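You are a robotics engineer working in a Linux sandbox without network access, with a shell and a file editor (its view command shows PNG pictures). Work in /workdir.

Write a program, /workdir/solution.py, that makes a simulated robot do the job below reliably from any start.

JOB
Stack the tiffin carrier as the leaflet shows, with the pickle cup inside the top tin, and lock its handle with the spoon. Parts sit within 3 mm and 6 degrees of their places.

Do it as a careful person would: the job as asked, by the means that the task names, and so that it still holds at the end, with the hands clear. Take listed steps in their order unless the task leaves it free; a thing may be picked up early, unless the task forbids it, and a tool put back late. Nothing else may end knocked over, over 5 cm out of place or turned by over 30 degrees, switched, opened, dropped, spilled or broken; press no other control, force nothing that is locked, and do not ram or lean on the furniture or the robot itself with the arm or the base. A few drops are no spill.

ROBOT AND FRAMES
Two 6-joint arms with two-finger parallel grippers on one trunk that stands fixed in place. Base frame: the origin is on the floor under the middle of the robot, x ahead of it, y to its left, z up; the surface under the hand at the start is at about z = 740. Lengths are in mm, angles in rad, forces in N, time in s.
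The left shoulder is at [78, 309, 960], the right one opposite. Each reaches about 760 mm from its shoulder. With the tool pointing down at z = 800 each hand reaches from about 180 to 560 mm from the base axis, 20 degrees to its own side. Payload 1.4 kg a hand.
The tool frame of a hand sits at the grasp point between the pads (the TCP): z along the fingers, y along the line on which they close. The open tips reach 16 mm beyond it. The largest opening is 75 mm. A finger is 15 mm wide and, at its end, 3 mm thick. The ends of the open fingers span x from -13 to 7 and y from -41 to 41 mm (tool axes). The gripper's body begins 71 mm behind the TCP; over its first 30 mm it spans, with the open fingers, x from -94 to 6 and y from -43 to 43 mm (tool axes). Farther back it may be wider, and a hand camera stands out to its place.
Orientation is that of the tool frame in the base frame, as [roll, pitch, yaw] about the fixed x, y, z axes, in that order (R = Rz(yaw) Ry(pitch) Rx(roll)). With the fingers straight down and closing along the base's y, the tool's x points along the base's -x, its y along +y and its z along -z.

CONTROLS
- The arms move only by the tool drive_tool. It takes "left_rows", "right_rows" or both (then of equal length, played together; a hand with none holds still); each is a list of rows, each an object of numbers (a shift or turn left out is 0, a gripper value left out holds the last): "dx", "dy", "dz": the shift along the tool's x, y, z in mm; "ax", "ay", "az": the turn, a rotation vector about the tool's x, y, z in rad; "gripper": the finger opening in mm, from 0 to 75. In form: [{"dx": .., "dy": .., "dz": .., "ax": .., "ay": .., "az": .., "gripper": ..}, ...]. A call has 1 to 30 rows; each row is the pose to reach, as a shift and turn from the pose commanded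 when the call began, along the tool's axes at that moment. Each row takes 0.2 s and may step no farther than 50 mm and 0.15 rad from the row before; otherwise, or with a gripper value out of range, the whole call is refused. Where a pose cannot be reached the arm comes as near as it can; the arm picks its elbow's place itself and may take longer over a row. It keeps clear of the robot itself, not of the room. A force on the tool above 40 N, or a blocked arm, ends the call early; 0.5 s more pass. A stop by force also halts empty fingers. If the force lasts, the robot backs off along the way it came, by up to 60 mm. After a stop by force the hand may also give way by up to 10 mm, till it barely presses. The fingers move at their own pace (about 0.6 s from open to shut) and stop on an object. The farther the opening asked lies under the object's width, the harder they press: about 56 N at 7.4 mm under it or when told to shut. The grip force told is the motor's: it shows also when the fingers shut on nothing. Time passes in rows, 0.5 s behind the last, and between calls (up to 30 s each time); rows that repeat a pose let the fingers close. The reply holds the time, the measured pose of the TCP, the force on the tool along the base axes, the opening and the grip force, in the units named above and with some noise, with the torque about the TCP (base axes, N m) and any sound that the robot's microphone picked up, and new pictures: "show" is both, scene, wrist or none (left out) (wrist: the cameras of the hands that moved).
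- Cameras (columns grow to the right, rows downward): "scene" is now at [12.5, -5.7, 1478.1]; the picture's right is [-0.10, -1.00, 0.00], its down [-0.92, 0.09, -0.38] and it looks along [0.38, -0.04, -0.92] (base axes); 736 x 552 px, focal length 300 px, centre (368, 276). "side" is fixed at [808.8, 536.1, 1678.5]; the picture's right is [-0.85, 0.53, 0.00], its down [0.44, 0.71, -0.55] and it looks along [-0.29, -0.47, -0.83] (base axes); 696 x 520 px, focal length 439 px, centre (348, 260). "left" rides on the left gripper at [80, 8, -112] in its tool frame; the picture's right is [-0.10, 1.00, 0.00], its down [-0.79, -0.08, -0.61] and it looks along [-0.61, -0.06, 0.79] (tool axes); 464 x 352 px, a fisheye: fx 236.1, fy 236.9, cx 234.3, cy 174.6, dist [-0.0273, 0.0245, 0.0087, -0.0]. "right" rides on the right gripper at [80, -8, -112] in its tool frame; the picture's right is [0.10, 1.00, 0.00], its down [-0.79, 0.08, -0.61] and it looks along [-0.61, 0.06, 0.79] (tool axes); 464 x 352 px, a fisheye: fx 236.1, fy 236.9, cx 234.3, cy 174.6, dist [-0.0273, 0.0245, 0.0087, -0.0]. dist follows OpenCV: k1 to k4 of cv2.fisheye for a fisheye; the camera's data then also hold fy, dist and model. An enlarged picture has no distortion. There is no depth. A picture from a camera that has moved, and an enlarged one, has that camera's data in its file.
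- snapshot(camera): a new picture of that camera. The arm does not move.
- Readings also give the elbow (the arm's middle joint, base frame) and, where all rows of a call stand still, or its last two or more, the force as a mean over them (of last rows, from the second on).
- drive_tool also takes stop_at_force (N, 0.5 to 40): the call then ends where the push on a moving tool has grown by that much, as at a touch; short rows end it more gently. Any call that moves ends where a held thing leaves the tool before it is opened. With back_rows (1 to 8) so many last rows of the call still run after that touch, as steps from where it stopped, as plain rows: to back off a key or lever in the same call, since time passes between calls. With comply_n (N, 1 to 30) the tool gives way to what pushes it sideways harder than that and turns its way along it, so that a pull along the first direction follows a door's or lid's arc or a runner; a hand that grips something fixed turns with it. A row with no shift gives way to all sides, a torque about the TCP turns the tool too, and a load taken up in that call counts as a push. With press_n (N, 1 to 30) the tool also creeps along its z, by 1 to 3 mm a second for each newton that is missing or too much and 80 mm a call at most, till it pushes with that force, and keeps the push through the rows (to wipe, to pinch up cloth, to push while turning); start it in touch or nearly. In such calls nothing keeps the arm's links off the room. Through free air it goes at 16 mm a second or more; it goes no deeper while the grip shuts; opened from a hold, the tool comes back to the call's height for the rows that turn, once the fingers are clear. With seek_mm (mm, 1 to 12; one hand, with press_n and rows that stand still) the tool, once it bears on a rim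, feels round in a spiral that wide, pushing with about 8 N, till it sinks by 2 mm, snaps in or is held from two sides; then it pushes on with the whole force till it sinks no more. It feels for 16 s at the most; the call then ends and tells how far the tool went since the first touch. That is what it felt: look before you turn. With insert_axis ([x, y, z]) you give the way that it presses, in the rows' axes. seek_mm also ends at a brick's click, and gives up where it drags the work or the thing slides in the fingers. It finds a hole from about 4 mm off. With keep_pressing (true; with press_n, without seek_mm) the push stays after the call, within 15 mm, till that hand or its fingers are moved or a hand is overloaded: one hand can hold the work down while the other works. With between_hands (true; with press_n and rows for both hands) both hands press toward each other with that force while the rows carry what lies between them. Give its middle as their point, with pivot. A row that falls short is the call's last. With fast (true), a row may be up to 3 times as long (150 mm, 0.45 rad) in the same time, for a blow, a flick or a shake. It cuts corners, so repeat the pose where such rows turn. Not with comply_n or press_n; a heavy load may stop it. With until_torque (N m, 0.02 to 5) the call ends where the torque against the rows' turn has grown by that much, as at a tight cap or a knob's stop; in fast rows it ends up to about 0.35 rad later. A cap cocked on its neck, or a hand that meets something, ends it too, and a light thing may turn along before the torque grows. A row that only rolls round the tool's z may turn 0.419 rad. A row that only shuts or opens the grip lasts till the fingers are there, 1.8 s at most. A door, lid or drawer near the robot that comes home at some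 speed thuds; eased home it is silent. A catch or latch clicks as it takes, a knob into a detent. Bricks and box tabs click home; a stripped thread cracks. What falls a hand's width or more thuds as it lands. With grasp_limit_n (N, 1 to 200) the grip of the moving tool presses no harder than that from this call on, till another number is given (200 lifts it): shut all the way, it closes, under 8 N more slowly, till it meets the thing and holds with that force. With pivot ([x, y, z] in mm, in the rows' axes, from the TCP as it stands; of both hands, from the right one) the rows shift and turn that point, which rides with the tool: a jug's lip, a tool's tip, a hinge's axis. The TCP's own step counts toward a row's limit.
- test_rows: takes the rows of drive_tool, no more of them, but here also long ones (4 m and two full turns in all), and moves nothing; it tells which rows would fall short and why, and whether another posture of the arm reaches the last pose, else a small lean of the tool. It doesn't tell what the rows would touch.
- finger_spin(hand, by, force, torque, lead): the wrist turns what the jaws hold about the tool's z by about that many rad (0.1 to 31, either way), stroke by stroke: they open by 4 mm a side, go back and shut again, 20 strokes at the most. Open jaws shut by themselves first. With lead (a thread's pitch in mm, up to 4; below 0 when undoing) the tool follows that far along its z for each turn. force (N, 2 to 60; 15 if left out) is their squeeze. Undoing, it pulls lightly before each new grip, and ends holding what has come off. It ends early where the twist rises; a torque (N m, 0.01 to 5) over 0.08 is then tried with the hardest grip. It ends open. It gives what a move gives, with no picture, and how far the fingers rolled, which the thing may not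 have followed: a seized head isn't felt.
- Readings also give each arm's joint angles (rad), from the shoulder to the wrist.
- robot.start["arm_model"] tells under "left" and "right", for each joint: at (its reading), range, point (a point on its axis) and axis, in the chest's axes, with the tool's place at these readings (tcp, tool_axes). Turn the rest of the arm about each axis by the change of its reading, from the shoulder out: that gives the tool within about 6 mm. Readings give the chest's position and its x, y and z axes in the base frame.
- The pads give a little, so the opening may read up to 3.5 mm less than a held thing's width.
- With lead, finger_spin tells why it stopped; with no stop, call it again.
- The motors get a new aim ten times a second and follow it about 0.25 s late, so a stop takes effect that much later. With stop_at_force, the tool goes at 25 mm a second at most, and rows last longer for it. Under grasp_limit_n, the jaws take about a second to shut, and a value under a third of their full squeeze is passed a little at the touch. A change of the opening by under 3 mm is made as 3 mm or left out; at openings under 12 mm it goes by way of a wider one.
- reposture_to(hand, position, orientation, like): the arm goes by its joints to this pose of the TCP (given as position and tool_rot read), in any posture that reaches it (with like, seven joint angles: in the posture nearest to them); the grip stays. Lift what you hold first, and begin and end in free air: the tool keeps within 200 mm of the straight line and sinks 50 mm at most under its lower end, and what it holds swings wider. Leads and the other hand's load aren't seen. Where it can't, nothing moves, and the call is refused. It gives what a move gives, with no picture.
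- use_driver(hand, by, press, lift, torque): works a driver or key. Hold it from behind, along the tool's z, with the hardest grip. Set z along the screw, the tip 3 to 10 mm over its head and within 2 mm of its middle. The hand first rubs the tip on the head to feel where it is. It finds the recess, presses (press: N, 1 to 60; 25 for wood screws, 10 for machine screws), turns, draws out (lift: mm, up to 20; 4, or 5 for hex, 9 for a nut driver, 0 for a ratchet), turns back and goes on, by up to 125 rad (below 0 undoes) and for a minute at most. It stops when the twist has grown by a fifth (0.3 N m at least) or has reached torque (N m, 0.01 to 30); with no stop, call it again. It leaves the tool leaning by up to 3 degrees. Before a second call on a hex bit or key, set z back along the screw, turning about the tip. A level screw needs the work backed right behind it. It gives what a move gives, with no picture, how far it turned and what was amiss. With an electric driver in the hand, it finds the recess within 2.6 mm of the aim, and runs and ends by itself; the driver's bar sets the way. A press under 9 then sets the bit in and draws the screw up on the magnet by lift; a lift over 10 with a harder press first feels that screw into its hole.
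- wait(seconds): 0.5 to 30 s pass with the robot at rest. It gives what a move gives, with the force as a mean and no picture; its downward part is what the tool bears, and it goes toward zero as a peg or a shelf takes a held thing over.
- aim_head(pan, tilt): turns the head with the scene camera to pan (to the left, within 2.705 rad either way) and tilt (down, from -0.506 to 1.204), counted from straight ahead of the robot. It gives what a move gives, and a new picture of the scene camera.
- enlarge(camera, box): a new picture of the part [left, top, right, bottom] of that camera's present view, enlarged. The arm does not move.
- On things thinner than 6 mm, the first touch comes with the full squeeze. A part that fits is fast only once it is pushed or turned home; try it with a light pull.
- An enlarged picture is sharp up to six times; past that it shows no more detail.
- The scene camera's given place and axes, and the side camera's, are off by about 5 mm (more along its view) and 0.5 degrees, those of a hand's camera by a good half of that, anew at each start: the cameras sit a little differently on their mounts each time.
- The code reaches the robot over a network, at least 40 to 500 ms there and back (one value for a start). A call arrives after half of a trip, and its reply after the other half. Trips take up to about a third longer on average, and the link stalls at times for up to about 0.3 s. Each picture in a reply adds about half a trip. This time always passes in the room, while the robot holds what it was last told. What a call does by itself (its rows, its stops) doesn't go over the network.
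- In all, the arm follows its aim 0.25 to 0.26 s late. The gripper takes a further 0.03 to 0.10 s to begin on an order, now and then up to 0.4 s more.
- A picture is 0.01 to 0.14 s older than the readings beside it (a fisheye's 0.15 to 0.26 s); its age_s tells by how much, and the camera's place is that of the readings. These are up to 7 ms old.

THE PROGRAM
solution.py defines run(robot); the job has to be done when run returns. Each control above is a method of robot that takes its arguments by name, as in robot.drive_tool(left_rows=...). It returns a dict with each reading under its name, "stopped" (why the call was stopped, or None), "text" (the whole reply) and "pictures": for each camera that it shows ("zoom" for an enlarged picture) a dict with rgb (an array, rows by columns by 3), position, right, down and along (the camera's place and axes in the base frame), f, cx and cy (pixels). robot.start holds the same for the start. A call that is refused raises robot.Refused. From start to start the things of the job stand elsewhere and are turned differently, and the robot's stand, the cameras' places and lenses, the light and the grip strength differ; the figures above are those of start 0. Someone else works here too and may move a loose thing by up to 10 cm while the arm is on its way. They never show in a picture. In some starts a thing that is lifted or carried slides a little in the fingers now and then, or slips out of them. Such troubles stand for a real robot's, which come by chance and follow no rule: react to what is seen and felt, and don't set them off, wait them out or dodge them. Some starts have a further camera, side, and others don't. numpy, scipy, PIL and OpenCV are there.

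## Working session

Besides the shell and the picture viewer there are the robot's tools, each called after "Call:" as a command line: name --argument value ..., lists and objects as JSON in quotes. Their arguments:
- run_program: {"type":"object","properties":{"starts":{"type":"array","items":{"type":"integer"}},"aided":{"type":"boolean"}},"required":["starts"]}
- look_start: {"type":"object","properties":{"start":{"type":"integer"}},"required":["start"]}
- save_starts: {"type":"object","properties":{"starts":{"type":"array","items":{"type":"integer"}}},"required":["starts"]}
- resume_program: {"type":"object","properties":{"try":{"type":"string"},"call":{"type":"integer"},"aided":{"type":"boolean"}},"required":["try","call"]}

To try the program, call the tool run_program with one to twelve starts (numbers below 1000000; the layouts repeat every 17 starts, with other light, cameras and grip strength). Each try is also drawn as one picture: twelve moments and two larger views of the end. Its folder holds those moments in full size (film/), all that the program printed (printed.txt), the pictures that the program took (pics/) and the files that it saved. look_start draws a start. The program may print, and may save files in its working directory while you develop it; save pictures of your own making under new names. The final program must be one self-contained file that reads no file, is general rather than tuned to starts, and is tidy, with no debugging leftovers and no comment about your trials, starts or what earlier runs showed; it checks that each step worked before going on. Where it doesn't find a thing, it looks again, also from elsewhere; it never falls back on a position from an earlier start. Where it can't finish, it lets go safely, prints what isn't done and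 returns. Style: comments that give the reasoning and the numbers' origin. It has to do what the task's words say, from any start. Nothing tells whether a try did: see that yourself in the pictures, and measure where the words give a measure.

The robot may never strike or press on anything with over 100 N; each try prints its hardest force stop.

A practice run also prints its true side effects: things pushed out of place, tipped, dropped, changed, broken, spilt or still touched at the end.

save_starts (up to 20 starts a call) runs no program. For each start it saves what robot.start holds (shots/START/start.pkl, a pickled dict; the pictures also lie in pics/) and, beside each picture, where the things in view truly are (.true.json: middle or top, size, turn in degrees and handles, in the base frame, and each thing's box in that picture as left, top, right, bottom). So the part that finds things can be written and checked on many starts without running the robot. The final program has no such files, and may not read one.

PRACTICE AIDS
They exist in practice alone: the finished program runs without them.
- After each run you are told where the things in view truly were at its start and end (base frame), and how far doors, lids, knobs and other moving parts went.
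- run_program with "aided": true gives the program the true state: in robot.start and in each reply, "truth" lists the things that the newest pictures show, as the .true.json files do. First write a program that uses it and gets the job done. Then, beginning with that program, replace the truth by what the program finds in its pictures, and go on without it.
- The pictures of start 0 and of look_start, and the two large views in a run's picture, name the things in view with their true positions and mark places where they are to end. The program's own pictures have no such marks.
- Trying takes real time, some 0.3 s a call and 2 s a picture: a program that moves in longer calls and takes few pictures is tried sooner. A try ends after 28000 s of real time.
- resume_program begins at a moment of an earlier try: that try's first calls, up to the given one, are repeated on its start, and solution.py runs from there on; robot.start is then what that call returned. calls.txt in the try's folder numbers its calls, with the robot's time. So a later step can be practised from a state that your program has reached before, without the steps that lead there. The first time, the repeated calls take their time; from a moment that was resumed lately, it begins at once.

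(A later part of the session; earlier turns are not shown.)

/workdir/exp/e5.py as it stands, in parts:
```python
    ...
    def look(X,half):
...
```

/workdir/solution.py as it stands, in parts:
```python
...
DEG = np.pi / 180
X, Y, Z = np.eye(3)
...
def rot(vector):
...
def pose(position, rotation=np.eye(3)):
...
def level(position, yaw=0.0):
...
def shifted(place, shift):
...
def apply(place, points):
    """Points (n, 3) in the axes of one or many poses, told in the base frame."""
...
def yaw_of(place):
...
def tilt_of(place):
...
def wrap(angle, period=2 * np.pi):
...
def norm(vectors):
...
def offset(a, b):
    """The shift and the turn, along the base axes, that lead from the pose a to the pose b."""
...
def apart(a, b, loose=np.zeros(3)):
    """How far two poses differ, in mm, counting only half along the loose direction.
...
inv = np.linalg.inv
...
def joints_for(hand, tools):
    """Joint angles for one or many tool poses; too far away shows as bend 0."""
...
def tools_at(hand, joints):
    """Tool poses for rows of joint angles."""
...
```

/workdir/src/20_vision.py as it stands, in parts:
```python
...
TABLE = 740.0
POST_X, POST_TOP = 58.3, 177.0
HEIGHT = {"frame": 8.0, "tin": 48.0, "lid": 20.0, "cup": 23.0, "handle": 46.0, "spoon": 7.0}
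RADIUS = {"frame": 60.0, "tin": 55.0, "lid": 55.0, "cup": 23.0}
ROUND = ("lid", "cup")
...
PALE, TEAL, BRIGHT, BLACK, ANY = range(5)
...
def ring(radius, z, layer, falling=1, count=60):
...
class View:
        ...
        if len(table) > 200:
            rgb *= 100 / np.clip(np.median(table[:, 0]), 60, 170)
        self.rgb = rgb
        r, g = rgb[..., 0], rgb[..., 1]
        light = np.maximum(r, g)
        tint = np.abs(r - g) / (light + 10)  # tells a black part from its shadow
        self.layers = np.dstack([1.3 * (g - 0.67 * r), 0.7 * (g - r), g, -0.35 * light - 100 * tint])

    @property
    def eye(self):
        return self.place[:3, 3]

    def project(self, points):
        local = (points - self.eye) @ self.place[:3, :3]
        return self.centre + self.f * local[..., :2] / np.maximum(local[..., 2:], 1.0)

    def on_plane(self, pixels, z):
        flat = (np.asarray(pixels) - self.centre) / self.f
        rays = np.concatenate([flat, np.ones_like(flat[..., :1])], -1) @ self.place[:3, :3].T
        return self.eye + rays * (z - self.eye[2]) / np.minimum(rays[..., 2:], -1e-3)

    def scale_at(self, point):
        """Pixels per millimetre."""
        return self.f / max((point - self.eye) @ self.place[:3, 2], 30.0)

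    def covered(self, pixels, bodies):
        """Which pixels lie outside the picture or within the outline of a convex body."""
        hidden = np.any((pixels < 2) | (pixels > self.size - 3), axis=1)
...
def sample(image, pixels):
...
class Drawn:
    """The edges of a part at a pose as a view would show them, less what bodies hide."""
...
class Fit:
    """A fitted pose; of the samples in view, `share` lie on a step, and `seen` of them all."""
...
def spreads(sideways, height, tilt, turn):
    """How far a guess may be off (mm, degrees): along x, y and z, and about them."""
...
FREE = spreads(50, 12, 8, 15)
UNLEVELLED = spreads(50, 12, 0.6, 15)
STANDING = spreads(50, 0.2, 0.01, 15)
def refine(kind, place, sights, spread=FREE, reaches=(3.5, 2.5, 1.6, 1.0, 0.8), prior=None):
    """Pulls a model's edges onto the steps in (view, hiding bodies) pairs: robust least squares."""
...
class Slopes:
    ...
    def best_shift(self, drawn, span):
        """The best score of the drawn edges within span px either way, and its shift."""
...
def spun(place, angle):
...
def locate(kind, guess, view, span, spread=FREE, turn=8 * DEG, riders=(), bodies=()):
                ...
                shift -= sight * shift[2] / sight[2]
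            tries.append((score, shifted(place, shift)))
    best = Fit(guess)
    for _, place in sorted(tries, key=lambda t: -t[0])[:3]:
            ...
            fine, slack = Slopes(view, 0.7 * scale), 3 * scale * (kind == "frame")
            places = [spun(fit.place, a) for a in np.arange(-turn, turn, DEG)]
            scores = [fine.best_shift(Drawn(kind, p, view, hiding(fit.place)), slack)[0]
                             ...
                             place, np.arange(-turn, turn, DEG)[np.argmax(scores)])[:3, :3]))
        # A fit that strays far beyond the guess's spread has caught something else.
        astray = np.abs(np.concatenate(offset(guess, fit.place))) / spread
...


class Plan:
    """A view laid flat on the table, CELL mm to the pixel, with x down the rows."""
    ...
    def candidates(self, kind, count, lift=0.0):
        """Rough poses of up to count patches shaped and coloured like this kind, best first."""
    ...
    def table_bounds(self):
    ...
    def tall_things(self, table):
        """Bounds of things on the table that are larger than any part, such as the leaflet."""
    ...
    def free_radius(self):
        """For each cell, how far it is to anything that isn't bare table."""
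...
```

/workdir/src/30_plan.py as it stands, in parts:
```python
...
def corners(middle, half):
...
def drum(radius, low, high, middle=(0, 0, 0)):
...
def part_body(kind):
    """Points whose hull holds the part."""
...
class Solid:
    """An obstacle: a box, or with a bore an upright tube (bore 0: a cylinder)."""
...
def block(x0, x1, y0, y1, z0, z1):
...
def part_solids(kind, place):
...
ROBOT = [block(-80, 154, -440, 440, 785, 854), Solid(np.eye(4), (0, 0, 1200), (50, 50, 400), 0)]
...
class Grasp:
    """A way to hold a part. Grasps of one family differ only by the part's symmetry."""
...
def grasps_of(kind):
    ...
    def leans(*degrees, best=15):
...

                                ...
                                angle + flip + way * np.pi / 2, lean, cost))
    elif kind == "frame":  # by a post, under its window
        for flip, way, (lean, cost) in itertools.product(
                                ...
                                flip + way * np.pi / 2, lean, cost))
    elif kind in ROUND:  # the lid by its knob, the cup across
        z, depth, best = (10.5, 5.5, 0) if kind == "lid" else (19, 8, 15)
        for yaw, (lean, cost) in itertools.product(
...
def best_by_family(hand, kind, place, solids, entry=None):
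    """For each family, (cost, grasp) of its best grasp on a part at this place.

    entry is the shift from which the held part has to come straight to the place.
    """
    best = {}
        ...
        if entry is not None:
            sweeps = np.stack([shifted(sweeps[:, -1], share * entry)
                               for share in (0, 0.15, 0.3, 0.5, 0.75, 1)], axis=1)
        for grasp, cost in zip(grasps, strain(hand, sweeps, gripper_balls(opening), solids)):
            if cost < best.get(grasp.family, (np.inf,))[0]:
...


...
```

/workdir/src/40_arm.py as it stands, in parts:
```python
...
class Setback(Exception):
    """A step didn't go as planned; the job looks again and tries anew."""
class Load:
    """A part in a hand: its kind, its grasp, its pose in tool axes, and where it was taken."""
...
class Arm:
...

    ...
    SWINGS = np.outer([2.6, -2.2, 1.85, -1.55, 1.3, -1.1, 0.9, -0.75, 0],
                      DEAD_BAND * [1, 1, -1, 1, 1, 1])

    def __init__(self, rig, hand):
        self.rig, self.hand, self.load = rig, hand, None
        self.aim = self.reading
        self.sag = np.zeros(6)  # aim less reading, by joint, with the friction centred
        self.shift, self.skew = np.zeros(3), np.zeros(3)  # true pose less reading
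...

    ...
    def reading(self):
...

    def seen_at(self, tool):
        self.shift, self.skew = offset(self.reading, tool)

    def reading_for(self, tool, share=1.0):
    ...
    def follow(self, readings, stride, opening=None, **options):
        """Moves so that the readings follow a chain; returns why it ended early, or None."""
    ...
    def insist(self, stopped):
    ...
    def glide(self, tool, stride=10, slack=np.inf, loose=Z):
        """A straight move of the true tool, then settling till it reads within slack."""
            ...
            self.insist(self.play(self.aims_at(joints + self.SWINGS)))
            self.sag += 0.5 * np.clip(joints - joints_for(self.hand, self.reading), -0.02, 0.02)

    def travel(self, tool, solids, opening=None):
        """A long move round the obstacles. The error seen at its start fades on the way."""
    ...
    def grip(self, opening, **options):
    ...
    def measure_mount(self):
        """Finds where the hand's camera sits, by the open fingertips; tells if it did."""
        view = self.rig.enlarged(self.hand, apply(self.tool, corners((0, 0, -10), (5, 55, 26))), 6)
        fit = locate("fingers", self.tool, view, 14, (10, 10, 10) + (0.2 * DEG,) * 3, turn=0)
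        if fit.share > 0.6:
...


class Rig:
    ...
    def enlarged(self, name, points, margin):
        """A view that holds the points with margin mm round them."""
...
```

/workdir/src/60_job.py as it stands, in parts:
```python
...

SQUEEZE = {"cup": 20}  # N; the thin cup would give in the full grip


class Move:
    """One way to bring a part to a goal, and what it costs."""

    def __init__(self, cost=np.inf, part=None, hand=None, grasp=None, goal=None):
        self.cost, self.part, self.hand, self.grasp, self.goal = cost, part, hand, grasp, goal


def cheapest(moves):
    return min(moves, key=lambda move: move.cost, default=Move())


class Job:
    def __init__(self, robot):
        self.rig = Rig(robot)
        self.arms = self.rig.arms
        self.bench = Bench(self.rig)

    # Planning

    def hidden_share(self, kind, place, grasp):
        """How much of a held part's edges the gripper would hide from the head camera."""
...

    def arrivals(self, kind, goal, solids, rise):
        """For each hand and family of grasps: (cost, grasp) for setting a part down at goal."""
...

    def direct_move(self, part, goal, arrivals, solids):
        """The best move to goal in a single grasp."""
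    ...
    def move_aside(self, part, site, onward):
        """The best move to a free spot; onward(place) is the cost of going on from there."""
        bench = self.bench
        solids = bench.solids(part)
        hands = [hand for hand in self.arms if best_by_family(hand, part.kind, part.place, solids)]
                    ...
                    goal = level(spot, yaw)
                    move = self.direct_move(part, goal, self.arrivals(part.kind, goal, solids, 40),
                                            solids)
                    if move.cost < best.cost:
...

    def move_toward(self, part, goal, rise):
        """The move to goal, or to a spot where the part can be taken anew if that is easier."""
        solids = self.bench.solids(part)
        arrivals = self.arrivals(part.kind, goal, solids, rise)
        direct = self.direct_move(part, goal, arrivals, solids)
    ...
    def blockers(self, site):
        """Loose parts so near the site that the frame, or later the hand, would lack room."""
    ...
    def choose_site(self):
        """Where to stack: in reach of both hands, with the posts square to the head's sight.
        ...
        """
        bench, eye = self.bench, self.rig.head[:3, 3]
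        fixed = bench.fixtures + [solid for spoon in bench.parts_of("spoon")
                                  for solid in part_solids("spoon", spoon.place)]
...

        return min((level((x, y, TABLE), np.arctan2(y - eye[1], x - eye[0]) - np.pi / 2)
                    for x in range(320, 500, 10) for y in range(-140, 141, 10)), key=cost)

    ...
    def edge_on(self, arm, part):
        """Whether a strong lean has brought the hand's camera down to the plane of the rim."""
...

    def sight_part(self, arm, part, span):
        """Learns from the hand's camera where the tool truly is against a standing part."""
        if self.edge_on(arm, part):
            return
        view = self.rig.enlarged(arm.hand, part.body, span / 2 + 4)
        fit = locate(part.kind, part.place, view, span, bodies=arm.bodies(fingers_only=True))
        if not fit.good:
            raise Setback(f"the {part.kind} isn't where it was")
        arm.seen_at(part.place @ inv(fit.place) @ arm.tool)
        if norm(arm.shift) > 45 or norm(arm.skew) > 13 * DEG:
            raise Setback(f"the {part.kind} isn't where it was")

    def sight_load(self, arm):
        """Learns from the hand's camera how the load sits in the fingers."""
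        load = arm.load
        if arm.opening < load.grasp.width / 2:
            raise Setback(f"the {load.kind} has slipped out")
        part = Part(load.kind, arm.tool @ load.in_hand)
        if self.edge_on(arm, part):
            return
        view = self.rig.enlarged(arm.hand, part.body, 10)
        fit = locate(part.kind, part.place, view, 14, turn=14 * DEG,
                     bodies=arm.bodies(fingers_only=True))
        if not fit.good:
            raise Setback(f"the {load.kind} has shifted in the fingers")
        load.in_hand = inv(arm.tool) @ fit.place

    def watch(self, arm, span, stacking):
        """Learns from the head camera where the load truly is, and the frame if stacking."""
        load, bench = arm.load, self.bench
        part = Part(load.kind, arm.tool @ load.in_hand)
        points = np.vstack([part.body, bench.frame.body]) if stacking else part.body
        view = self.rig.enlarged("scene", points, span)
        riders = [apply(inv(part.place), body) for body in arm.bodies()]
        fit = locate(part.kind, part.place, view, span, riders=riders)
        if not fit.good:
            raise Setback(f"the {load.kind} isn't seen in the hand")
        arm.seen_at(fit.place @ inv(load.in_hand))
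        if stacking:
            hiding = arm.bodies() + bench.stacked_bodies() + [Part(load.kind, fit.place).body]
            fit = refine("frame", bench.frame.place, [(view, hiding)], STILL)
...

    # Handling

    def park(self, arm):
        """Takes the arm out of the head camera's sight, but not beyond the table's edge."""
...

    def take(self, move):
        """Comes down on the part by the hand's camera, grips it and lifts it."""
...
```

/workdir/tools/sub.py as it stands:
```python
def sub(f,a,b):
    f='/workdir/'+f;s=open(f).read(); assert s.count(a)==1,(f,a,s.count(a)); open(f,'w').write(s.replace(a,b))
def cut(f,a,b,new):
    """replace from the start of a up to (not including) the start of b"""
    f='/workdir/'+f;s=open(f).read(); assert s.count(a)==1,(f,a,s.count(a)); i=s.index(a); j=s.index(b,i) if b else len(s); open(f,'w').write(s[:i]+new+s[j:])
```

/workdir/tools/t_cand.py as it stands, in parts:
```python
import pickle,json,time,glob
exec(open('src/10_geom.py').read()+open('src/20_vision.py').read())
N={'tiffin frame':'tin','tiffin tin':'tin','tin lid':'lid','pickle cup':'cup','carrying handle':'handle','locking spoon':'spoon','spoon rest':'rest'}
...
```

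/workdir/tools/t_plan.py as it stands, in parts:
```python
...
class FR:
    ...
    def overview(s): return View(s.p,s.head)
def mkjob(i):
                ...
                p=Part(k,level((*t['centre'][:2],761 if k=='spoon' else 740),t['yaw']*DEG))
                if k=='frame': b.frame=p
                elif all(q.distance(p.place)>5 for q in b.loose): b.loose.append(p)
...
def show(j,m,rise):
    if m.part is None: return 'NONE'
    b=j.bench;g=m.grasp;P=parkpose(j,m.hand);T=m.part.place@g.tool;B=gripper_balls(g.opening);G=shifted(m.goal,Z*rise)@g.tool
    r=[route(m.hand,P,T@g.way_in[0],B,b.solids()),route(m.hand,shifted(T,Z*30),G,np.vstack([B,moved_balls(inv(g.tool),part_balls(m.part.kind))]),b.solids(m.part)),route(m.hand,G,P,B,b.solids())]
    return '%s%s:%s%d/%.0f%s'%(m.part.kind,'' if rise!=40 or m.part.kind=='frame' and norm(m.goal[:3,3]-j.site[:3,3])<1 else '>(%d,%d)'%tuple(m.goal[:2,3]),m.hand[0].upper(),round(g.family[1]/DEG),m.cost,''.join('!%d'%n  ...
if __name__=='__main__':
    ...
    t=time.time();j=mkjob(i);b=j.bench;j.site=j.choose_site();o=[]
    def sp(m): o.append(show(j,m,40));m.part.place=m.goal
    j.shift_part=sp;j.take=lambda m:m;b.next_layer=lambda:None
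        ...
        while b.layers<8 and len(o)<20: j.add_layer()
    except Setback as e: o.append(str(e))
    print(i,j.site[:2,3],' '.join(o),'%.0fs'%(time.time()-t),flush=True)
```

```bash
cd /workdir && mkdir -p bak && cp -r src bak/src_1245 && python3 - <<'E'
exec(open('tools/sub.py').read())
V='src/20_vision.py'
cut(V,'            places = [spun(fit.place, a) for a','        # A fit that strays','''            angle = max(np.arange(-turn, turn, DEG), key=lambda a: fine.best_shift(
                Drawn(kind, spun(fit.place, a), view, hiding(fit.place)), slack)[0])
            fit = refine(kind, spun(fit.place, angle), [(view, hiding(fit.place))], spread,
                         (2.0, 1.4, 1.0, 0.8), prior=spun(place, angle))
''')
P='src/30_plan.py'
cut(P,'    elif kind == "frame":  # by a post','    elif kind in ROUND:','''    elif kind == "frame":  # by a post's faces or its edges, under the window
        for flip, (lean, cost) in itertools.product(half_turns, leans(0, 10, 20, 30, 40, 50)):
            post = rot(Z * flip) @ (POST_X, 0, 150)
            for yaw in (-90, 90):
                grasps.append(Grasp(kind, yaw, post, 16, flip + yaw * DEG, lean, cost))
            for yaw in (0, 180):
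                grasps.append(Grasp(kind, yaw, post, 16, flip + yaw * DEG, lean, cost + 2,
                                    span=(13.5, 36)))
''')
sub(P,'z, depth, best = (10.5, 5.5, 0) if','z, depth, best = (10.5, 5.5, 5) if')
sub(P,'''    entry is the shift from which the held part has to come straight to the place.
''','''    entry lists the shifts from the place through which the held part has to come to it.
''')
cut(P,'            sweeps = np.stack([shifted(sweeps[:, -1], share','        for grasp, cost in zip(grasps, strain','''            ends = np.vstack([entry, 0 * Z])
            sweeps = np.stack([shifted(sweeps[:, -1], shift)
                               for shift in [*ends, *(ends[1:] + ends[:-1]) / 2]], axis=1)
''')
A='src/40_arm.py'
sub(A,'''                      DEAD_BAND * [1, 1, -1, 1, 1, 1])
''','''                      DEAD_BAND * [1, 1, -1, 1, 1, 1])
    STIFFNESS = np.array([80, 80, 80, 10, 10, 10]) * 1000.0  # N mm per rad, from force and give
''')
sub(A,'''        self.aim = self.reading
        self.sag =''','''        self.aim, self.aim_is_sure = self.reading, True
        self.sag =''')
sub(A,'''    def seen_at(self, tool):
        self.shift, self.skew = offset(self.reading, tool)
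''','''    @property
    def force(self):
        return np.array(self.rig.reply[self.hand + "_wrist_force"])

    def seen_at(self, tool):
        """Takes this as the true pose, if the readings can be that far off; tells if so."""
        shift, skew = offset(self.reading, tool)
        credible = norm(shift[:2]) < 45 and abs(shift[2]) < 22 and norm(skew) < 14 * DEG
        if credible:
            self.shift, self.skew = shift, skew
        return credible
''')
sub(A,'''                self.aim = self.reading
                return reply''','''                self.aim, self.aim_is_sure = self.reading, False
                return reply''')
sub(A,'''            self.sag += 0.5 * np.clip(joints - joints_for(self.hand, self.reading), -0.02, 0.02)
''','''            # The limit keeps the aim from creeping on and on where the tool bears on something.
            self.sag = np.clip(self.sag + 0.5 * (joints - joints_for(self.hand, self.reading)),
                               -0.022, 0.022)

    def press_down(self, force):
        """Bears down with this force, and lets up again.

        Each joint's aim is set ahead by as much as the force bends it, so nothing pushes sideways.
        """
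        joints = joints_for(self.hand, self.reading)
        heights = tools_at(self.hand, joints + 1e-4 * np.eye(7, 6))[:, 2, 3]
        give = (heights[6] - heights[:6]) / 1e-4 / self.STIFFNESS
        start, asked = joints_for(self.hand, self.aim), 0.0

        def ramp(to):
            levels = np.linspace(asked, to, int(abs(to - asked) / 2.5) + 2)[1:]
            return tools_at(self.hand, start + np.outer([*levels, to, to, to], give))

        for _ in range(4):
            missing = force - self.force[2]
            if missing < 1.5 or asked > 1.3 * force:
                break
            self.insist(self.play(ramp(asked + 0.8 * missing)))
            asked += 0.8 * missing
        self.insist(self.play(ramp(0.0)))

    def rise_to(self, height):
        """Goes straight up. After a stop the aim is uncertain; in free air it is the reading."""
        for _ in range(3):
            self.glide(shifted(self.tool, Z * max(height - self.tool[2, 3], 0)))
            if self.aim_is_sure:
                break
            self.aim = self.reading
            self.aim_is_sure = self.tool[2, 3] > height - 6
''')
sub(A,'(10, 10, 10) + (0.2 * DEG,) * 3, turn=0)','spreads(10, 10, 0.2, 0.2), turn=0)')
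E
cat > src/50_bench.py <<'E'


# ------------------------------------------------------------------- bench
# The leaflet's steps, each with the height of the seated part's foot over the table.

LAYERS = [("tin", 5.0), ("lid", 35.0), ("tin", 51.0), ("lid", 81.0), ("tin", 97.0),
          ("cup", 102.0), ("lid", 127.0), ("handle", 147.0)]
PLATE = corners((35, 0, 850), (116, 441, 0))  # hides the table's near edge from the head


class Part:
    def __init__(self, kind, place):
        self.kind, self.place = kind, place

    @property
    def body(self):
        return apply(self.place, part_body(self.kind))

    def distance(self, place):
        return norm(self.place[:2, 3] - place[:2, 3])


class Bench:
    """What is known of the table: where the parts are, and what the arms must keep off."""

    def __init__(self, rig):
        self.rig = rig
        self.frame, self.loose = None, []
        self.layers = []  # the seated parts, in the frame's axes
        self.plan = Plan(rig.overview())
        self.table = self.plan.table_bounds()
        if self.table is None:
            raise Setback("the table isn't in view")
        # Walls may stand just beyond the table's edges.
        _, far, right, left = self.table
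        self.fixtures = ROBOT + [block(far + 30, 2000, -2000, 2000, 0, 2000),
                                 block(-500, 2000, -2000, right - 40, 0, 2000),
                                 block(-500, 2000, left + 40, 2000, 0, 2000)]
        self.rest = []  # the spoon's rest, taken to be under the spoon where that is first seen

    @property
    def stack(self):
        return [Part(part.kind, self.frame.place @ part.place) for part in self.layers]

    def solids(self, without=None):
        """Obstacles: everything but one part."""
        parts = [part for part in [self.frame, *self.stack, *self.loose]
                 if part not in (None, without)]
        rest = [] if without and without.kind == "spoon" else self.rest
        return self.fixtures + rest + [solid for part in parts
                                       for solid in part_solids(part.kind, part.place)]

    def stack_body(self, layers):
        """In the frame's axes, what so many layers hide of it; its posts stand outside them."""
        tops = [z + HEIGHT[kind] for kind, z in LAYERS[:layers] if kind in ("tin", "lid")]
        return [drum(RADIUS["tin"] + 0.5, 8, max(tops))] if tops else []

    def examine(self, kind, guess, span=22, spread=STANDING, turn=None, riders=()):
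        """A close look with the head camera at what may be a part."""
        view = self.rig.enlarged("scene", Part(kind, guess).body, span + 14)
        turn = turn or (90 * DEG if kind in ("tin", "frame") else 8 * DEG)
        fit = locate(kind, guess, view, span, spread, turn, riders, [PLATE])
        if kind in ("tin", "lid"):  # their rims are alike, so the colour inside has to agree
            inside = view.project(apply(fit.place, ring(35, HEIGHT[kind], 0)[:, :3]))
            if (np.median(sample(view.layers, inside)[:, TEAL]) > 8) != (kind == "lid"):
                return Fit(guess)
        return fit

    def first_survey(self):
        """Finds the parts and tall things, and levels the head camera's pose by the parts' feet."""
        self.find_frame(UNLEVELLED)
        self.find_loose(UNLEVELLED)
        eye = self.rig.head[:3, 3]
        parts = [p for p in [self.frame, *self.loose] if p.kind not in ("cup", "spoon")]
        feet = np.array([part.place[:3, 3] for part in parts])
        # Feet are good to 0.7 mm; the camera's told height to 8 mm and its tilt to 0.5 degrees.
        slopes = np.column_stack([np.ones(len(feet)), np.cross(feet - eye, Z)[:, :2]])
        weights = np.ones(len(feet))
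        for _ in range(6):
            rows = np.vstack([slopes * weights[:, None] / 0.7, np.diag([1 / 8, 115, 115])])
            wanted = np.r_[(TABLE - feet[:, 2]) * weights / 0.7, 0, 0, 0]
            error = np.linalg.lstsq(rows, wanted, rcond=None)[0]
            weights = 1 / np.hypot(1, (feet[:, 2] + slopes @ error - TABLE) / 1.2)
        fix = pose(eye + Z * error[0], rot([*error[1:], 0])) @ pose(-eye)
        self.rig.head = self.plan.view.place = fix @ self.rig.head
        for part in [self.frame, *self.loose]:
            part.place = standing(part.kind, fix @ part.place, self.rig.head[:3, 3])
        for near, _, right, left in self.plan.tall_things(self.table):
            self.fixtures.append(block(near, 2000, right, left, TABLE, TABLE + 280))

    def find_loose(self, spread=STANDING):
        """Looks over the table; a part that lies where it was known to isn't examined anew."""
        self.plan = Plan(self.rig.overview())
        known, self.loose = self.loose, []
        wanted = [kind for kind, _ in LAYERS[len(self.layers):]] + ["spoon"]
        guesses = {kind: self.plan.candidates(kind, wanted.count(kind) + 3)
                   for kind in ("lid", "tin", "handle", "cup", "spoon") if kind in wanted}
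        self.loose = [part for part in known
                      if any(part.distance(guess) < 9 for guess in guesses.get(part.kind, ()))]
        for kind in guesses:
            for guess in guesses[kind]:
                if (len(self.parts_of(kind)) < wanted.count(kind)
                        and not self.behind_stack(guess)
                        and all(part.distance(guess) > 30 for part in self.loose)):
                    fit = self.examine(kind, guess, spread=spread)
                    if fit.share > (0.55 if kind == "spoon" else 0.68) and fit.seen > 0.45:
                        self.loose.append(Part(kind, fit.place))
        self.note_rest()

    def behind_stack(self, place):
        view = self.plan.view
        bodies = self.stack_body(len(self.layers)) + [drum(RADIUS["frame"], 0, 8)]
        return view.covered(view.project(place[None, :3, 3]),
                            [apply(self.frame.place, body) for body in bodies])[0]

    def note_rest(self):
        for spoon in self.parts_of("spoon"):
            self.rest = self.rest or [Solid(spoon.place, (-5, 0, -9), (50, 20, 12))]

    def parts_of(self, kind):
        return [part for part in self.loose if part.kind == kind]

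    def forget(self, part):
        self.loose = [other for other in self.loose if other is not part]

    def find_frame(self, spread=STANDING):
        """Finds the frame; of its two like poses, that whose y points away from the head."""
        riders = self.stack_body(len(self.layers) + 1) if self.frame else []
        best = self.frame and self.examine("frame", self.frame.place, 20, spread, 30 * DEG, riders)
        if not best or best.share < 0.62:
            # It is new to us or has been moved: whatever tops it shows where to look.
            self.plan = Plan(self.rig.overview())
            tops = [("frame", 0.0)] + [layer for layer in LAYERS[:len(self.layers) + 1]
                                       if layer[0] in ("tin", "lid")]
            for kind, lift in tops[-2:] if self.frame else tops[:1]:
                for guess in self.plan.candidates(kind, 5, lift):
                    if not best or best.share < 0.8:
                        fit = self.examine("frame", shifted(guess, -Z * lift), 22, spread,
                                           riders=riders)
                        best = fit if not best or fit.seen > best.seen else best
        if not best or not best.good:
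            raise Setback("the frame isn't in view")
        place = matched("frame", best.place, self.facing_head(best.place[:3, 3]))
        self.frame = self.frame or Part("frame", place)
        self.frame.place = place

    def facing_head(self, spot):
        x, y, _ = spot - self.rig.head[:3, 3]
        return level(spot, np.arctan2(y, x) - np.pi / 2)

    def seat(self):
        """Where the next layer belongs. A tin has some play, and its lid and cup go by it."""
        kind, z = LAYERS[len(self.layers)]
        tins = [part.place[:3, 3] * [1, 1, 0] for part in self.layers if part.kind == "tin"]
        play = tins[-1] * {"lid": 1, "cup": 0.5}.get(kind, 0) if tins else 0 * Z
        return self.frame.place @ pose(play + Z * z)

    def next_layer(self):
        """The next layer's part if it is on the stack, well seated or not; else None."""
        kind, seat = LAYERS[len(self.layers)][0], self.seat()
        span, spread = (32, spreads(50, 1, 1, 1)) if kind == "cup" else (15, FREE)
        for lift in (0,) if kind == "cup" else (0, 22):
            fit = self.examine(kind, shifted(seat, Z * lift), span, spread, 20 * DEG)
            if (fit.share > 0.6 and self.frame.distance(fit.place) < span
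                    and fit.place[2, 3] > seat[2, 3] - 8):
                return Part(kind, matched(kind, fit.place, seat))
        return None

    def accept(self, part):
        """Counts the next layer's part as stacked if it is well within 3 mm and 6 degrees."""
        seat = self.seat()
        shift, turn = offset(seat, part.place)
        # Distance is what the camera judges worst, so the place is taken at the seat's height.
        place = standing(part.kind, part.place, self.rig.head[:3, 3], seat[2, 3])
        seated = (norm(offset(seat, place)[0]) < (1.8 if part.kind == "cup" else 2.6)
                  and shift[2] < 2.5 and norm(turn[:2]) < (3 if part.kind == "handle" else 1.6) * DEG)
        if seated:
            self.layers.append(Part(part.kind, inv(self.frame.place) @ place))
        return seated

    def free_spots(self, part, keep_off):
        """Places of bare table with room for the part, 190 mm or more from keep_off."""
        room = norm(part_body(part.kind)[:, :2]).max() + 22
        free = self.plan.free_radius()
        return [np.array([x, y, TABLE])
                for i, x in list(enumerate(Plan.XS))[::8] for j, y in list(enumerate(Plan.YS))[::8]
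                if 260 < x < 560 and abs(y) < 480 and norm(keep_off[:2, 3] - (x, y)) > 190
                and (free[i, j] > room or part.distance(pose((x, y, 0))) < 17)]


def standing(kind, place, eye, floor=TABLE):
    """The pose slid along the line of sight till the part stands level on a floor."""
    middle = apply(place, Z[None] * HEIGHT[kind] * (kind in RADIUS))[0]
    height = floor + (21 if kind == "spoon" else 0)
    slide = (middle - eye) * (height - place[2, 3]) / (middle - eye)[2]
    return level(middle + slide - Z * HEIGHT[kind] * (kind in RADIUS), yaw_of(place))


def matched(kind, place, other):
    """Of the poses that look alike by the part's symmetry, the one turned most like other."""
    turn = wrap(yaw_of(other) - yaw_of(place))
    return spun(place, turn if kind in ROUND else np.round(turn / np.pi) * np.pi)
E
python3 - <<'E'
exec(open('/workdir/tools/sub.py').read())
J='src/60_job.py'
cut(J,'SQUEEZE = ','class Move','''SQUEEZE = {"cup": 20}  # N; the thin cup would give in the full grip
ON_TO_TABLE = [(32 * Z, np.inf), (10 * Z, 2.5)]


def way_down(kind, z):
    """Stops on the way to a seat at height z: a shift in the frame's axes, and the mm allowed."""
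    clear = POST_TOP - z  # how high the part must be held to pass over the posts
    if kind == "lid":
        # It passes the posts by under 2 mm, so it comes in between them from the far side,
        # where its round edge finds the gap. Its plug is 18 mm deep, and tight for the last 8.
        return [(62 * Y + 48 * Z, np.inf), (26 * Y + 26 * Z, 2.0), (23 * Z, 1.0), (12 * Z, 2.5)]
    if kind == "tin":  # its foot passes the posts' tips, then its lugs, 29 mm up, take them
        stops = [(clear + 28, np.inf), (clear + 6, 0.9), (clear - 18, 1.5),
                 *[(h, 2.0) for h in np.arange(clear - 55, 25, -50)], (9, 1.5)]
    elif kind == "cup":
        stops = [(clear + 12, np.inf), (50, 2.0), (22, 1.2), (5, 0.8)]
    else:
        stops = [(clear + 28, np.inf), (clear + 5, 0.8), (clear - 8, 1.8), (6, 1.8)]
    return [(height * Z, slack) for height, slack in stops]


''')
sub(J,'''        self.bench = Bench(self.rig)

''','''        self.bench = Bench(self.rig)
        self.site = None
        self.presses = 0  # on the lid now in work

''')
cut(J,'    def arrivals(','    def direct_move','''    def arrivals(self, kind, goal, solids, stops):
        """For each hand and family of grasps: (cost, grasp) for setting a part down at goal."""
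        entry = np.array([goal[:3, :3] @ shift for shift, _ in stops])
        found = {}
        for hand in self.arms:
            for family, (cost, grasp) in best_by_family(hand, kind, goal, solids, entry).items():
                if kind != "cup":  # which the hand's own camera guides
                    cost += (self.hidden_share(kind, shifted(goal, entry[1]), grasp) / 0.4) ** 3
                found[hand, family] = cost + grasp.cost, grasp
        return found

''')
sub(J,'''                    move = self.direct_move(part, goal, self.arrivals(part.kind, goal, solids, 40),
                                            solids)''','''                    arrivals = self.arrivals(part.kind, goal, solids, ON_TO_TABLE)
                    move = self.direct_move(part, goal, arrivals, solids)''')
sub(J,'def move_toward(self, part, goal, rise):','def move_toward(self, part, goal, stops):')
sub(J,'arrivals = self.arrivals(part.kind, goal, solids, rise)','arrivals = self.arrivals(part.kind, goal, solids, stops)')
sub(J,'        bench, eye = self.bench, self.rig.head[:3, 3]\n','        bench = self.bench\n')
sub(J,'''        return min((level((x, y, TABLE), np.arctan2(y - eye[1], x - eye[0]) - np.pi / 2)
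''','''        return min((bench.facing_head(np.array([x, y, TABLE]))
''')
cut(J,'    def sight_part(','    # Handling','''    def sight_part(self, arm, part, span):
        """Learns from the hand's camera where the tool truly is against a standing part."""
        if self.edge_on(arm, part):
            return
        hiding = arm.bodies(fingers_only=True)
        if arm.load:
            hiding.append(Part(arm.load.kind, arm.tool @ arm.load.in_hand).body)
        view = self.rig.enlarged(arm.hand, part.body, span / 2 + 4)
        fit = locate(part.kind, part.place, view, span, bodies=hiding)
        if not (fit.good and arm.seen_at(part.place @ inv(fit.place) @ arm.tool)):
            raise Setback(f"the {part.kind} isn't where it was")

    def sight_load(self, arm):
        """Learns from the hand's camera how the load sits in the fingers."""
        load = arm.load
        if arm.opening < load.grasp.width / 2:
            raise Setback(f"the {load.kind} has slipped out")
        part = Part(load.kind, arm.tool @ load.in_hand)
        if not self.edge_on(arm, part):
            view = self.rig.enlarged(arm.hand, part.body, 10)
            fit = locate(part.kind, part.place, view, 14, turn=14 * DEG,
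                         bodies=arm.bodies(fingers_only=True))
            if fit.good:
                load.in_hand = inv(arm.tool) @ fit.place

    def watch(self, arm, arrived, stacking):
        """Learns where the load truly is, and the frame if stacking.

        On arrival the tool may be some centimetres off; after that it strays but little.
        """
        load, bench = arm.load, self.bench
        span, spread = (32, spreads(20, 6, 4, 5)) if arrived else (10, spreads(10, 2.5, 1.5, 3))
        # The head camera judges the height and tilt of small parts poorly, but past these the
        # hand's camera sees the stack.
        by_hand = stacking and load.kind in ("cup", "handle")
        if arrived or by_hand:
            self.sight_load(arm)
        if by_hand:
            self.sight_part(arm, bench.stack[-1], span)
            if load.kind == "cup":
                return
            spread = spreads(10, 0.8, 0.4, 5)
        part = Part(load.kind, arm.tool @ load.in_hand)
        points = np.vstack([part.body, bench.frame.body]) if stacking else part.body
        view = self.rig.enlarged("scene", points, span)
        riders = [apply(inv(part.place), body) for body in arm.bodies()]
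        fit = locate(part.kind, part.place, view, span, spread, riders=riders)
        if not (fit.good and arm.seen_at(fit.place @ inv(load.in_hand))):
            if arrived:
                raise Setback(f"the {load.kind} isn't seen in the hand")
            self.watch(arm, True, stacking)  # it may have slid in the fingers
        elif stacking:
            fit = locate("frame", bench.frame.place, view, 8, spreads(4, 0.01, 0.001, 4), 10 * DEG,
                         bench.stack_body(len(bench.layers)),
                         arm.bodies() + [Part(load.kind, fit.place).body])
            if fit.share > 0.6 and fit.seen > 0.15:
                bench.frame.place = fit.place
            elif arrived and fit.share < 0.4:
                raise Setback("the frame isn't where it was")

''')
cut(J,'    def take(',None,'''    def close_on(self, move):
        """Comes down on the part by the hand's camera, and grips it."""
        arm, part, grasp = self.arms[move.hand], move.part, move.grasp
        first, over, around = part.place @ grasp.tool @ grasp.way_in
        arm.travel(first, self.bench.solids(), grasp.opening)
        self.bench.forget(part)  # whatever happens now, it will have to be looked for anew
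        self.sight_part(arm, part, 36)
        for stop, slack in ((over, 2.0), (around, 1.2)):
            for _ in range(4):
                arm.glide(stop, slack=slack, loose=0 * Z)
                self.sight_part(arm, part, 10)
                if apart(arm.tool, stop) < 1.3 * slack:
                    break
            if apart(arm.tool, stop) > 3 * slack:
                raise Setback(f"the fingers don't get round the {part.kind}")
        arm.grip(0, grasp_limit_n=SQUEEZE.get(part.kind, 200))
        if not grasp.width / 2 < arm.opening < grasp.width + 4:
            arm.grip(grasp.opening)
            raise Setback(f"the fingers missed the {part.kind}")
        arm.load = Load(part.kind, grasp, part.place)
        return arm

    def carry(self, move, stops):
        """Takes the part and lowers it on to its goal, looking and correcting at each stop."""
        arm, bench, stacking = self.close_on(move), self.bench, stops is not ON_TO_TABLE
        load, on_frame = arm.load, inv(bench.frame.place) @ move.goal

        def target(shift):
            goal = bench.frame.place @ pose(shift) @ on_frame
            return goal @ inv(load.in_hand)

        arm.glide(shifted(arm.tool, Z * 30))
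        self.sight_load(arm)
        arm.travel(target(stops[0][0]), bench.solids(move.part))
        self.watch(arm, True, stacking)
        for shift, slack in stops[1:]:
            for _ in range(4):
                arm.glide(target(shift), 7, slack)
                self.watch(arm, False, stacking)
                miss = apart(arm.tool @ load.in_hand, target(shift) @ load.in_hand, Z)
                if miss < 1.3 * slack:
                    break
            if miss > 3 * slack:
                raise Setback(f"the {load.kind} doesn't line up with its place")
        arm.glide(target(-2.5 * Z), stride=4)
        if stacking and load.kind == "lid":
            self.press_lid(arm)
        self.let_go(arm, target(stops[0][0]))

    def press_lid(self, arm):
        """A lid takes up to 25 N; the joints' friction may add to that, so a retry is harder."""
        self.presses += 1
        arm.load.origin = None  # pulling it out now would lift the tin with it
        arm.press_down(27 if self.presses == 1 else 35)

    def let_go(self, arm, away=None):
        grasp, arm.load = arm.load.grasp, None
        arm.grip(grasp.opening)
        arm.glide(shifted(arm.tool @ grasp.way_in[1], 8 * Z), 15)
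        if away is not None and away[2, 3] > arm.tool[2, 3]:
            arm.glide(away, 20)

    # The steps

    def prepare(self):
        for arm in self.arms.values():
            sure = arm.measure_mount()
            self.park(arm)
            if not sure:
                arm.measure_mount()
        self.bench.first_survey()
        self.site = self.choose_site()

    def set_out_frame(self):
        """One move toward having the frame stand on the site; tells if it already does."""
        site, frame = self.site, self.bench.frame
        shift, turn = offset(site, frame.place)
        if norm(shift) < 20 and norm(turn) < 12 * DEG:
            return True
        moves = [self.move_aside(part, site, lambda place: 0) for part in self.blockers(site)]
        move = cheapest(moves or [self.move_toward(frame, site, ON_TO_TABLE)])
        if move.part is None:
            raise Setback("no way to move the frame into reach")
        self.carry(move, ON_TO_TABLE)
        self.note_moved(move)
        return False

    def note_moved(self, move):
        move.part.place = move.goal
        if move.part is not self.bench.frame:
            self.bench.loose.append(move.part)

    def add_layer(self, tried):
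        """One move toward having the next layer seated; tells if it already is."""
        bench = self.bench
        kind, z = LAYERS[len(bench.layers)]
        top = bench.next_layer() if tried else None
        if top and bench.accept(top):
            self.presses = 0
            return True
        if not top:
            bench.find_loose()
            if not bench.layers and not self.set_out_frame():
                return False
        seat, stops = bench.seat(), way_down(kind, z)
        move = cheapest(self.move_toward(part, seat, stops)
                        for part in ([top] if top else bench.parts_of(kind)))
        if move.part is None:
            raise Setback(f"no {kind} is in view and in reach")
        if top and kind == "lid" and top.place[2, 3] < seat[2, 3] + 11 and tilt_of(top.place) < 5 * DEG:
            arm = self.close_on(move)  # it is in the tin, but not home
            self.press_lid(arm)
            self.let_go(arm, shifted(arm.tool, seat[:3, :3] @ stops[0][0]))
        elif bench.frame.distance(move.goal) < 10:
            self.carry(move, stops)
        else:
            self.carry(move, ON_TO_TABLE)
            self.note_moved(move)
        return False

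    def recover(self):
        """Sets down whatever is held where it came from, and frees the hands."""
        for arm in self.arms.values():
            load = arm.load
            if load and (load.origin is None or arm.opening < load.grasp.width / 2):
                arm.load = None
                arm.grip(load.grasp.opening)
            safe = TABLE + POST_TOP + (55 if arm.load else 25)
            if arm.tool[2, 3] < safe or not arm.aim_is_sure:
                near = self.bench.frame.distance(arm.tool) < 130
                arm.rise_to(max(safe * near, arm.tool[2, 3] + (15 if near else 45)))
            if arm.load:
                tool = load.origin @ inv(load.in_hand)
                frame = self.bench.frame if load.kind == "frame" else None
                arm.travel(shifted(tool, Z * 35), self.bench.solids(frame))
                arm.follow([arm.reading_for(shifted(tool, -Z * 12))], 5, stop_at_force=15)
                self.let_go(arm)
                arm.rise_to(arm.tool[2, 3] + 30)

    def achieve(self, step):
        """Repeats a step, with a new look before each move, till it finds itself done."""
        setbacks = 0
        for tries in range(14):
            try:
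                if tries:
                    for arm in self.arms.values():
                        self.park(arm)
                    self.bench.find_frame()
                if step(tries > 0):
                    return
            except Setback as setback:
                self.recover()
                setbacks += 1
                if setbacks == 6:
                    raise
                print("Trying again:", setback)
        raise Setback("too many tries")

    def finish(self):
        while len(self.bench.layers) < len(LAYERS):
            self.achieve(self.add_layer)


def run(robot):
    try:
        job = Job(robot)
        job.prepare()
        job.finish()
    except Setback as setback:
        print("Not done:", setback)
''')
E
cat > dev/hooks.py <<'E'


# DEV HOOKS
import pickle, time, traceback, sys, builtins, base64
np.set_printoptions(precision=1, suppress=True, linewidth=200)
LOG = []; STATES = {}; _logf = []
def log(*a):
    if not _logf: _logf.append(open('log.txt', 'w'))
    builtins.print(*a, file=_logf[0], flush=True)
def print(*a, **k):
    log(Proxy.n, *a); builtins.print(Proxy.n, *[str(x)[:110] for x in a])
class Proxy:
    n = 0; t = 0.0; last = None; F = np.zeros(3); truth = {}
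    def __init__(s, r): s.r = r; s.start = r.start; s.Refused = r.Refused
    def __getattr__(s, k):
        f = getattr(s.r, k)
        def g(**a):
            out = f(**a); Proxy.n += 1; Proxy.last = out
            if out.get('time'): Proxy.t = out['time']
            if k == 'drive_tool':
                h = 'left' if 'left_rows' in a else 'right'
                Proxy.F = np.array(out[h + '_wrist_force'])
                odd = [l for l in out['text'].split('\n') if not l.startswith(('left', 'right', 'chest', 'head', 'time', 'stops so far'))]
                if out['stopped'] or odd: log('   !!', Proxy.n, out['stopped'], odd)
                if norm(Proxy.F) > 12: log('   force', Proxy.n, Proxy.F, out[h + '_position'])
            return out
        return g
NAMES = {'tiffin frame': 'frame', 'tiffin tin': 'tin', 'tin lid': 'lid', 'pickle cup': 'cup', 'carrying handle': 'handle', 'locking spoon': 'spoon'}
def true_of(kind, place):
    T = [t for t in (Proxy.last or {}).get('truth') or [] if NAMES.get(t['name']) == kind]
    if not T: return ''
    t = min(T, key=lambda t: norm(np.array(t['centre']) - place[:3, 3] - Z * HEIGHT[kind] / 2))
    return 'T %d %d %.0f y%d t%d' % (*t['centre'][:2], t['centre'][2] - t['size'][2] / 2 * (kind != 'spoon'), t['yaw'], t['tilt'])
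def note(who, kind, guess, view, fit, a=(), k={}):
    LOG.append(dict(n=getattr(view, 'n', Proxy.n), who=who, kind=kind, guess=guess, cam=view.place, a=a, k=k, fit=fit.place, share=fit.share, truth=(Proxy.last or {}).get('truth')))
    d, r = offset(guess, fit.place)
    log(' %3d %-10s %-6s %.2f/%.2f %s t%.1f y%.0f d%s r%s F%s %s' % (Proxy.n, who, kind, fit.share, fit.seen, fit.place[:3, 3], tilt_of(fit.place) / DEG, yaw_of(fit.place) / DEG, d, r / DEG, np.rint(Proxy.F).astype(int), true_of(kind, fit.place)))
_locate = locate
def locate(kind, guess, view, span, spread=FREE, turn=8 * DEG, riders=(), bodies=()):
    fit = _locate(kind, guess, view, span, spread, turn, riders, bodies)
    note(sys._getframe(1).f_code.co_name, kind, guess, view, fit, (span, spread, turn), dict(riders=riders, bodies=bodies))
    return fit
def after(cls, name, f):
    o = getattr(cls, name)
    def g(*a, **k):
        r = o(*a, **k); f(r, *a, **k); return r
    setattr(cls, name, g)
def before(cls, name, f):
    o = getattr(cls, name)
    def g(*a, **k):
        f(*a, **k); return o(*a, **k)
    setattr(cls, name, g)
SUMMARY = []
def _take(s, m, *a, **k):
    SUMMARY.append('%s@%d' % (m.part.kind[:3], Proxy.n))
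    log('TAKE', Proxy.n, 't=%.0f' % Proxy.t, m.part.kind, m.hand, m.part.place[:3, 3], '->', m.goal[:3, 3], 'lean %.0f cost %.1f' % (m.grasp.family[1] / DEG, m.cost), np.array(m.grasp.family[0]))
before(Job, 'close_on', _take)
after(Rig, 'enlarged', lambda r, *a, **k: setattr(r, 'n', Proxy.n))
after(Arm, 'grip', lambda r, s, o, **k: log('   grip', Proxy.n, o, '->', s.opening, 'shift', s.shift, 'skew', s.skew / DEG, 'sag', s.sag * 1000, 'F', Proxy.F))
after(Arm, 'seen_at', lambda r, s, t: LOG.append(dict(n=Proxy.n, who='seen', hand=s.hand, reading=s.reading, tool=t, load=s.load and s.load.kind)))
after(Job, 'sight_load', lambda r, s, arm: log('     in hand off', *[v * k for v, k in zip(offset(inv(arm.load.grasp.tool), arm.load.in_hand), (1, 1 / DEG))]))
before(Bench, 'accept', lambda s, p: log('SEATED?', Proxy.n, len(s.layers), p.kind, *[v * k for v, k in zip(offset(s.seat(), p.place), (1, 1 / DEG))]))
after(Bench, 'accept', lambda r, s, p: (SUMMARY.append('ok' if r else 'NO'), log('   ->', r)))
def freeze(o, memo):
    if isinstance(o, (Plan, Proxy)): return None
    if isinstance(o, dict): return {k: (('shape', v.shape) if k == 'rgb' else freeze(v, memo)) for k, v in o.items() if k not in ('pictures', 'truth')}
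    if isinstance(o, list): return [freeze(v, memo) for v in o]
    if type(o).__name__ in globals() and hasattr(o, '__dict__'):
        if id(o) not in memo:
            memo[id(o)] = d = {'__c': type(o).__name__}; d.update(freeze(o.__dict__, memo))
        return memo[id(o)]
    return o
def thaw(o, memo):
    if isinstance(o, list): return [thaw(v, memo) for v in o]
    if not isinstance(o, dict): return o
    if '__c' not in o: return {k: (np.zeros(v[1], np.uint8) if k == 'rgb' else thaw(v, memo)) for k, v in o.items()}
    if id(o) not in memo:
        c = globals()[o['__c']]; memo[id(o)] = x = c.__new__(c); x.__dict__.update({k: thaw(v, memo) for k, v in o.items() if k != '__c'})
    return memo[id(o)]
for _n in ('add_layer', 'lock'):
    if hasattr(Job, _n): before(Job, _n, lambda s, *a: STATES.__setitem__(Proxy.n, pickle.dumps(freeze(s, {}))))
def revive(robot, blob, n):
    job = thaw(pickle.loads(base64.b64decode(blob)), {}); job.rig.robot = robot; Proxy.n = n
    job.bench.plan = Plan(job.rig.overview()); return job
_run = run
def run(robot):
    try: _run(Proxy(robot))
    except Exception: builtins.print(traceback.format_exc()[-700:]); log(traceback.format_exc())
    pickle.dump(LOG, open('log.pkl', 'wb')); pickle.dump(STATES, open('states.pkl', 'wb'))
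    builtins.print(' '.join(SUMMARY), 'cpu %.0f' % time.process_time())
E
cat > tools/resume.py <<'E'
# resume.py RUN CALL [exp.py] : builds solution.py to go on from a saved job state
import sys,glob,pickle,base64,os
d=glob.glob('/workdir/runs/%s*'%sys.argv[1])[0];S=pickle.load(open(d+'/states.pkl','rb'));n=int(sys.argv[2])
if n not in S: sys.exit('states at %s'%sorted(S))
open('/workdir/exp/res.py','w').write('BLOB, BLOB_N = %r, %d\ndef _run(robot):\n    job = revive(robot, BLOB, BLOB_N)\n    go_on(job)\ndef go_on(job): job.finish()\n'%(base64.b64encode(S[n]),n))
os.system('/workdir/mk.sh exp/res.py '+' '.join(sys.argv[3:]))
E
python3 - <<'E'
exec(open('/workdir/tools/sub.py').read())
T='tools/t_plan.py'
sub(T,"if k=='frame': b.frame=p","if k=='frame': b.frame=p;p.place=matched(k,p.place,b.facing_head(p.place[:3,3]))")
sub(T,"G=shifted(m.goal,Z*rise)@g.tool","G=shifted(m.goal,b.frame.place[:3,:3]@rise[0][0])@g.tool")
sub(T,"rise!=40","rise is not ON_TO_TABLE")
cut(T,"    def sp(m):","    except Setback","""    def carry(m,st):
        o.append(show(j,m,st));b.forget(m.part)
        if st is not ON_TO_TABLE: b.layers.append(Part(m.part.kind,inv(b.frame.place)@b.seat()))
        elif m.part is b.frame: m.goal=matched('frame',m.goal,b.facing_head(m.goal[:3,3]))
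    j.carry=carry;b.find_loose=lambda:None
    fs=b.free_spots;b.free_spots=lambda p,k:[s for s in fs(p,k) if all(q is p or q.distance(pose(s))>140 for q in b.loose if q.kind!='spoon')]
    try:
        while len(b.layers)<8 and len(o)<20: j.add_layer(False)
""")
E
./mk.sh && (python3 tools/t_plan.py 0 1 2 3 4 5 6 7 8 > /tmp/p1 2>&1 & python3 tools/t_plan.py 9 10 11 12 13 14 15 16 > /tmp/p2 2>&1; wait; cat /tmp/p1 /tmp/p2)
```

```text
0 [430.   0.] handle>(354,-418):R10/0 frame:R50/3 tin:L40/10 lid:L20/7 tin:L50/8 lid:R30/8 tin>(330,302):R50/12 tin:L30/3 cup:L30/3 lid:R30/7 handle:R30/4 11s
1 [350.   0.] handle>(378,-418):R20/1 frame:L30/1 tin:L40/3 lid:R10/6!1 tin:L40/3 lid:L20/6 tin:R30/4 cup:L20/2 lid:R20/6 handle:R20/3 5s
2 [340. -60.] lid>(354,278):L0/3 frame:L20/0 tin:R20/5 lid:R0/5 tin:L50/6 lid:L30/7 tin:L30/2 cup:L20/2 lid:L30/8 handle:R20/3 5s
3 [370.  40.] handle>(306,-394):R10/0 frame:L30/1 tin:L20/2 lid:L0/5!1 tin:L20/2 lid:R30/7 tin:R40/3 cup:L20/2 lid:R30/7 handle:R30/6 5s
4 [430.   0.] frame:R30/1 tin:R50/7 lid:R30/7 tin:L40/10 lid:L30/8 tin:L30/3 cup:L30/3 lid:R30/8 handle:L40/7 9s
5 [420. -50.] lid>(450,-394):R0/2 frame:L30/1 tin:L40/10 lid:R20/6 tin>(522,-346):R50/10 tin:R40/4 lid:R20/6 tin:L30/6 cup:L30/3 lid:L38/8 handle:R30/5 8s
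6 [350.   0.] no way to move the frame into reach 0s
7 [420.  10.] handle>(378,-394):R30/2 frame:L30/1 tin:L50/7 lid:L20/6!1 tin:L50/7 lid:R30/7 tin:R30/3 cup:L20/2 lid:R30/7 handle:R30/4 5s
8 [350.   0.] lid>(330,-250):R10/3 frame:L20/1 tin:L40/4 lid:R10/6 tin:L40/3 lid:L20/6 tin:R30/4 cup:L20/2 lid:R20/6 handle:R20/6 6s
9 [360. -20.] lid>(378,-250):R0/3 frame:L20/0 tin:L50/4 lid:R0/5 tin:L50/4 lid:L20/7 tin:L40/4 cup:L20/2 lid:R30/8 handle:L30/8 5s
10 [350.   0.] handle>(450,350):L0/0 frame:L20/0 tin:L20/3 lid:R10/6!1 tin:L20/3 lid:R20/6 tin:L50/7 cup:L20/2 lid:L20/6 handle:L20/3 6s
11 [370.   0.] lid>(354,-370):R0/4 frame:L30/1 tin:L40/4 lid:R20/6 tin:R50/7 lid:R20/7 tin:L30/2 cup:L20/2 lid:L20/6 handle:L20/3 5s
12 [350.   0.] frame:L20/0 tin:L40/3 lid:R10/6!1 tin:L40/3 lid:L20/6 tin:L40/2 cup:L20/2 lid:R20/6 handle:L20/6 5s
13 [360.  70.] frame:R30/1 tin:L20/2 lid:L0/4!1 tin:L20/2 lid:R30/7 tin:R30/2 cup:L20/2 lid:R30/7 handle:L20/4 5s
14 [430.  20.] handle>(378,-418):R30/2 frame:L20/2 tin:L50/7 lid:L20/6 tin:R40/10 lid:L30/7 tin:L30/2 cup:L20/2 lid:R30/7 handle:R30/5 7s
15 [350.   0.] handle>(306,-322):R20/2 frame:L30/1 tin:R40/2 lid:R10/6!1 tin:L40/3 lid:R20/6 tin:L20/1 cup:L20/2 lid:L20/7 handle:R20/3 5s
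16 [350.   0.] handle>(306,446):L0/0 frame:L30/1 tin:R40/3 lid:R10/6 tin:L30/3 lid:R20/6 tin:L20/2 cup:L20/2 lid:L20/6 handle:L20/3 6s
```

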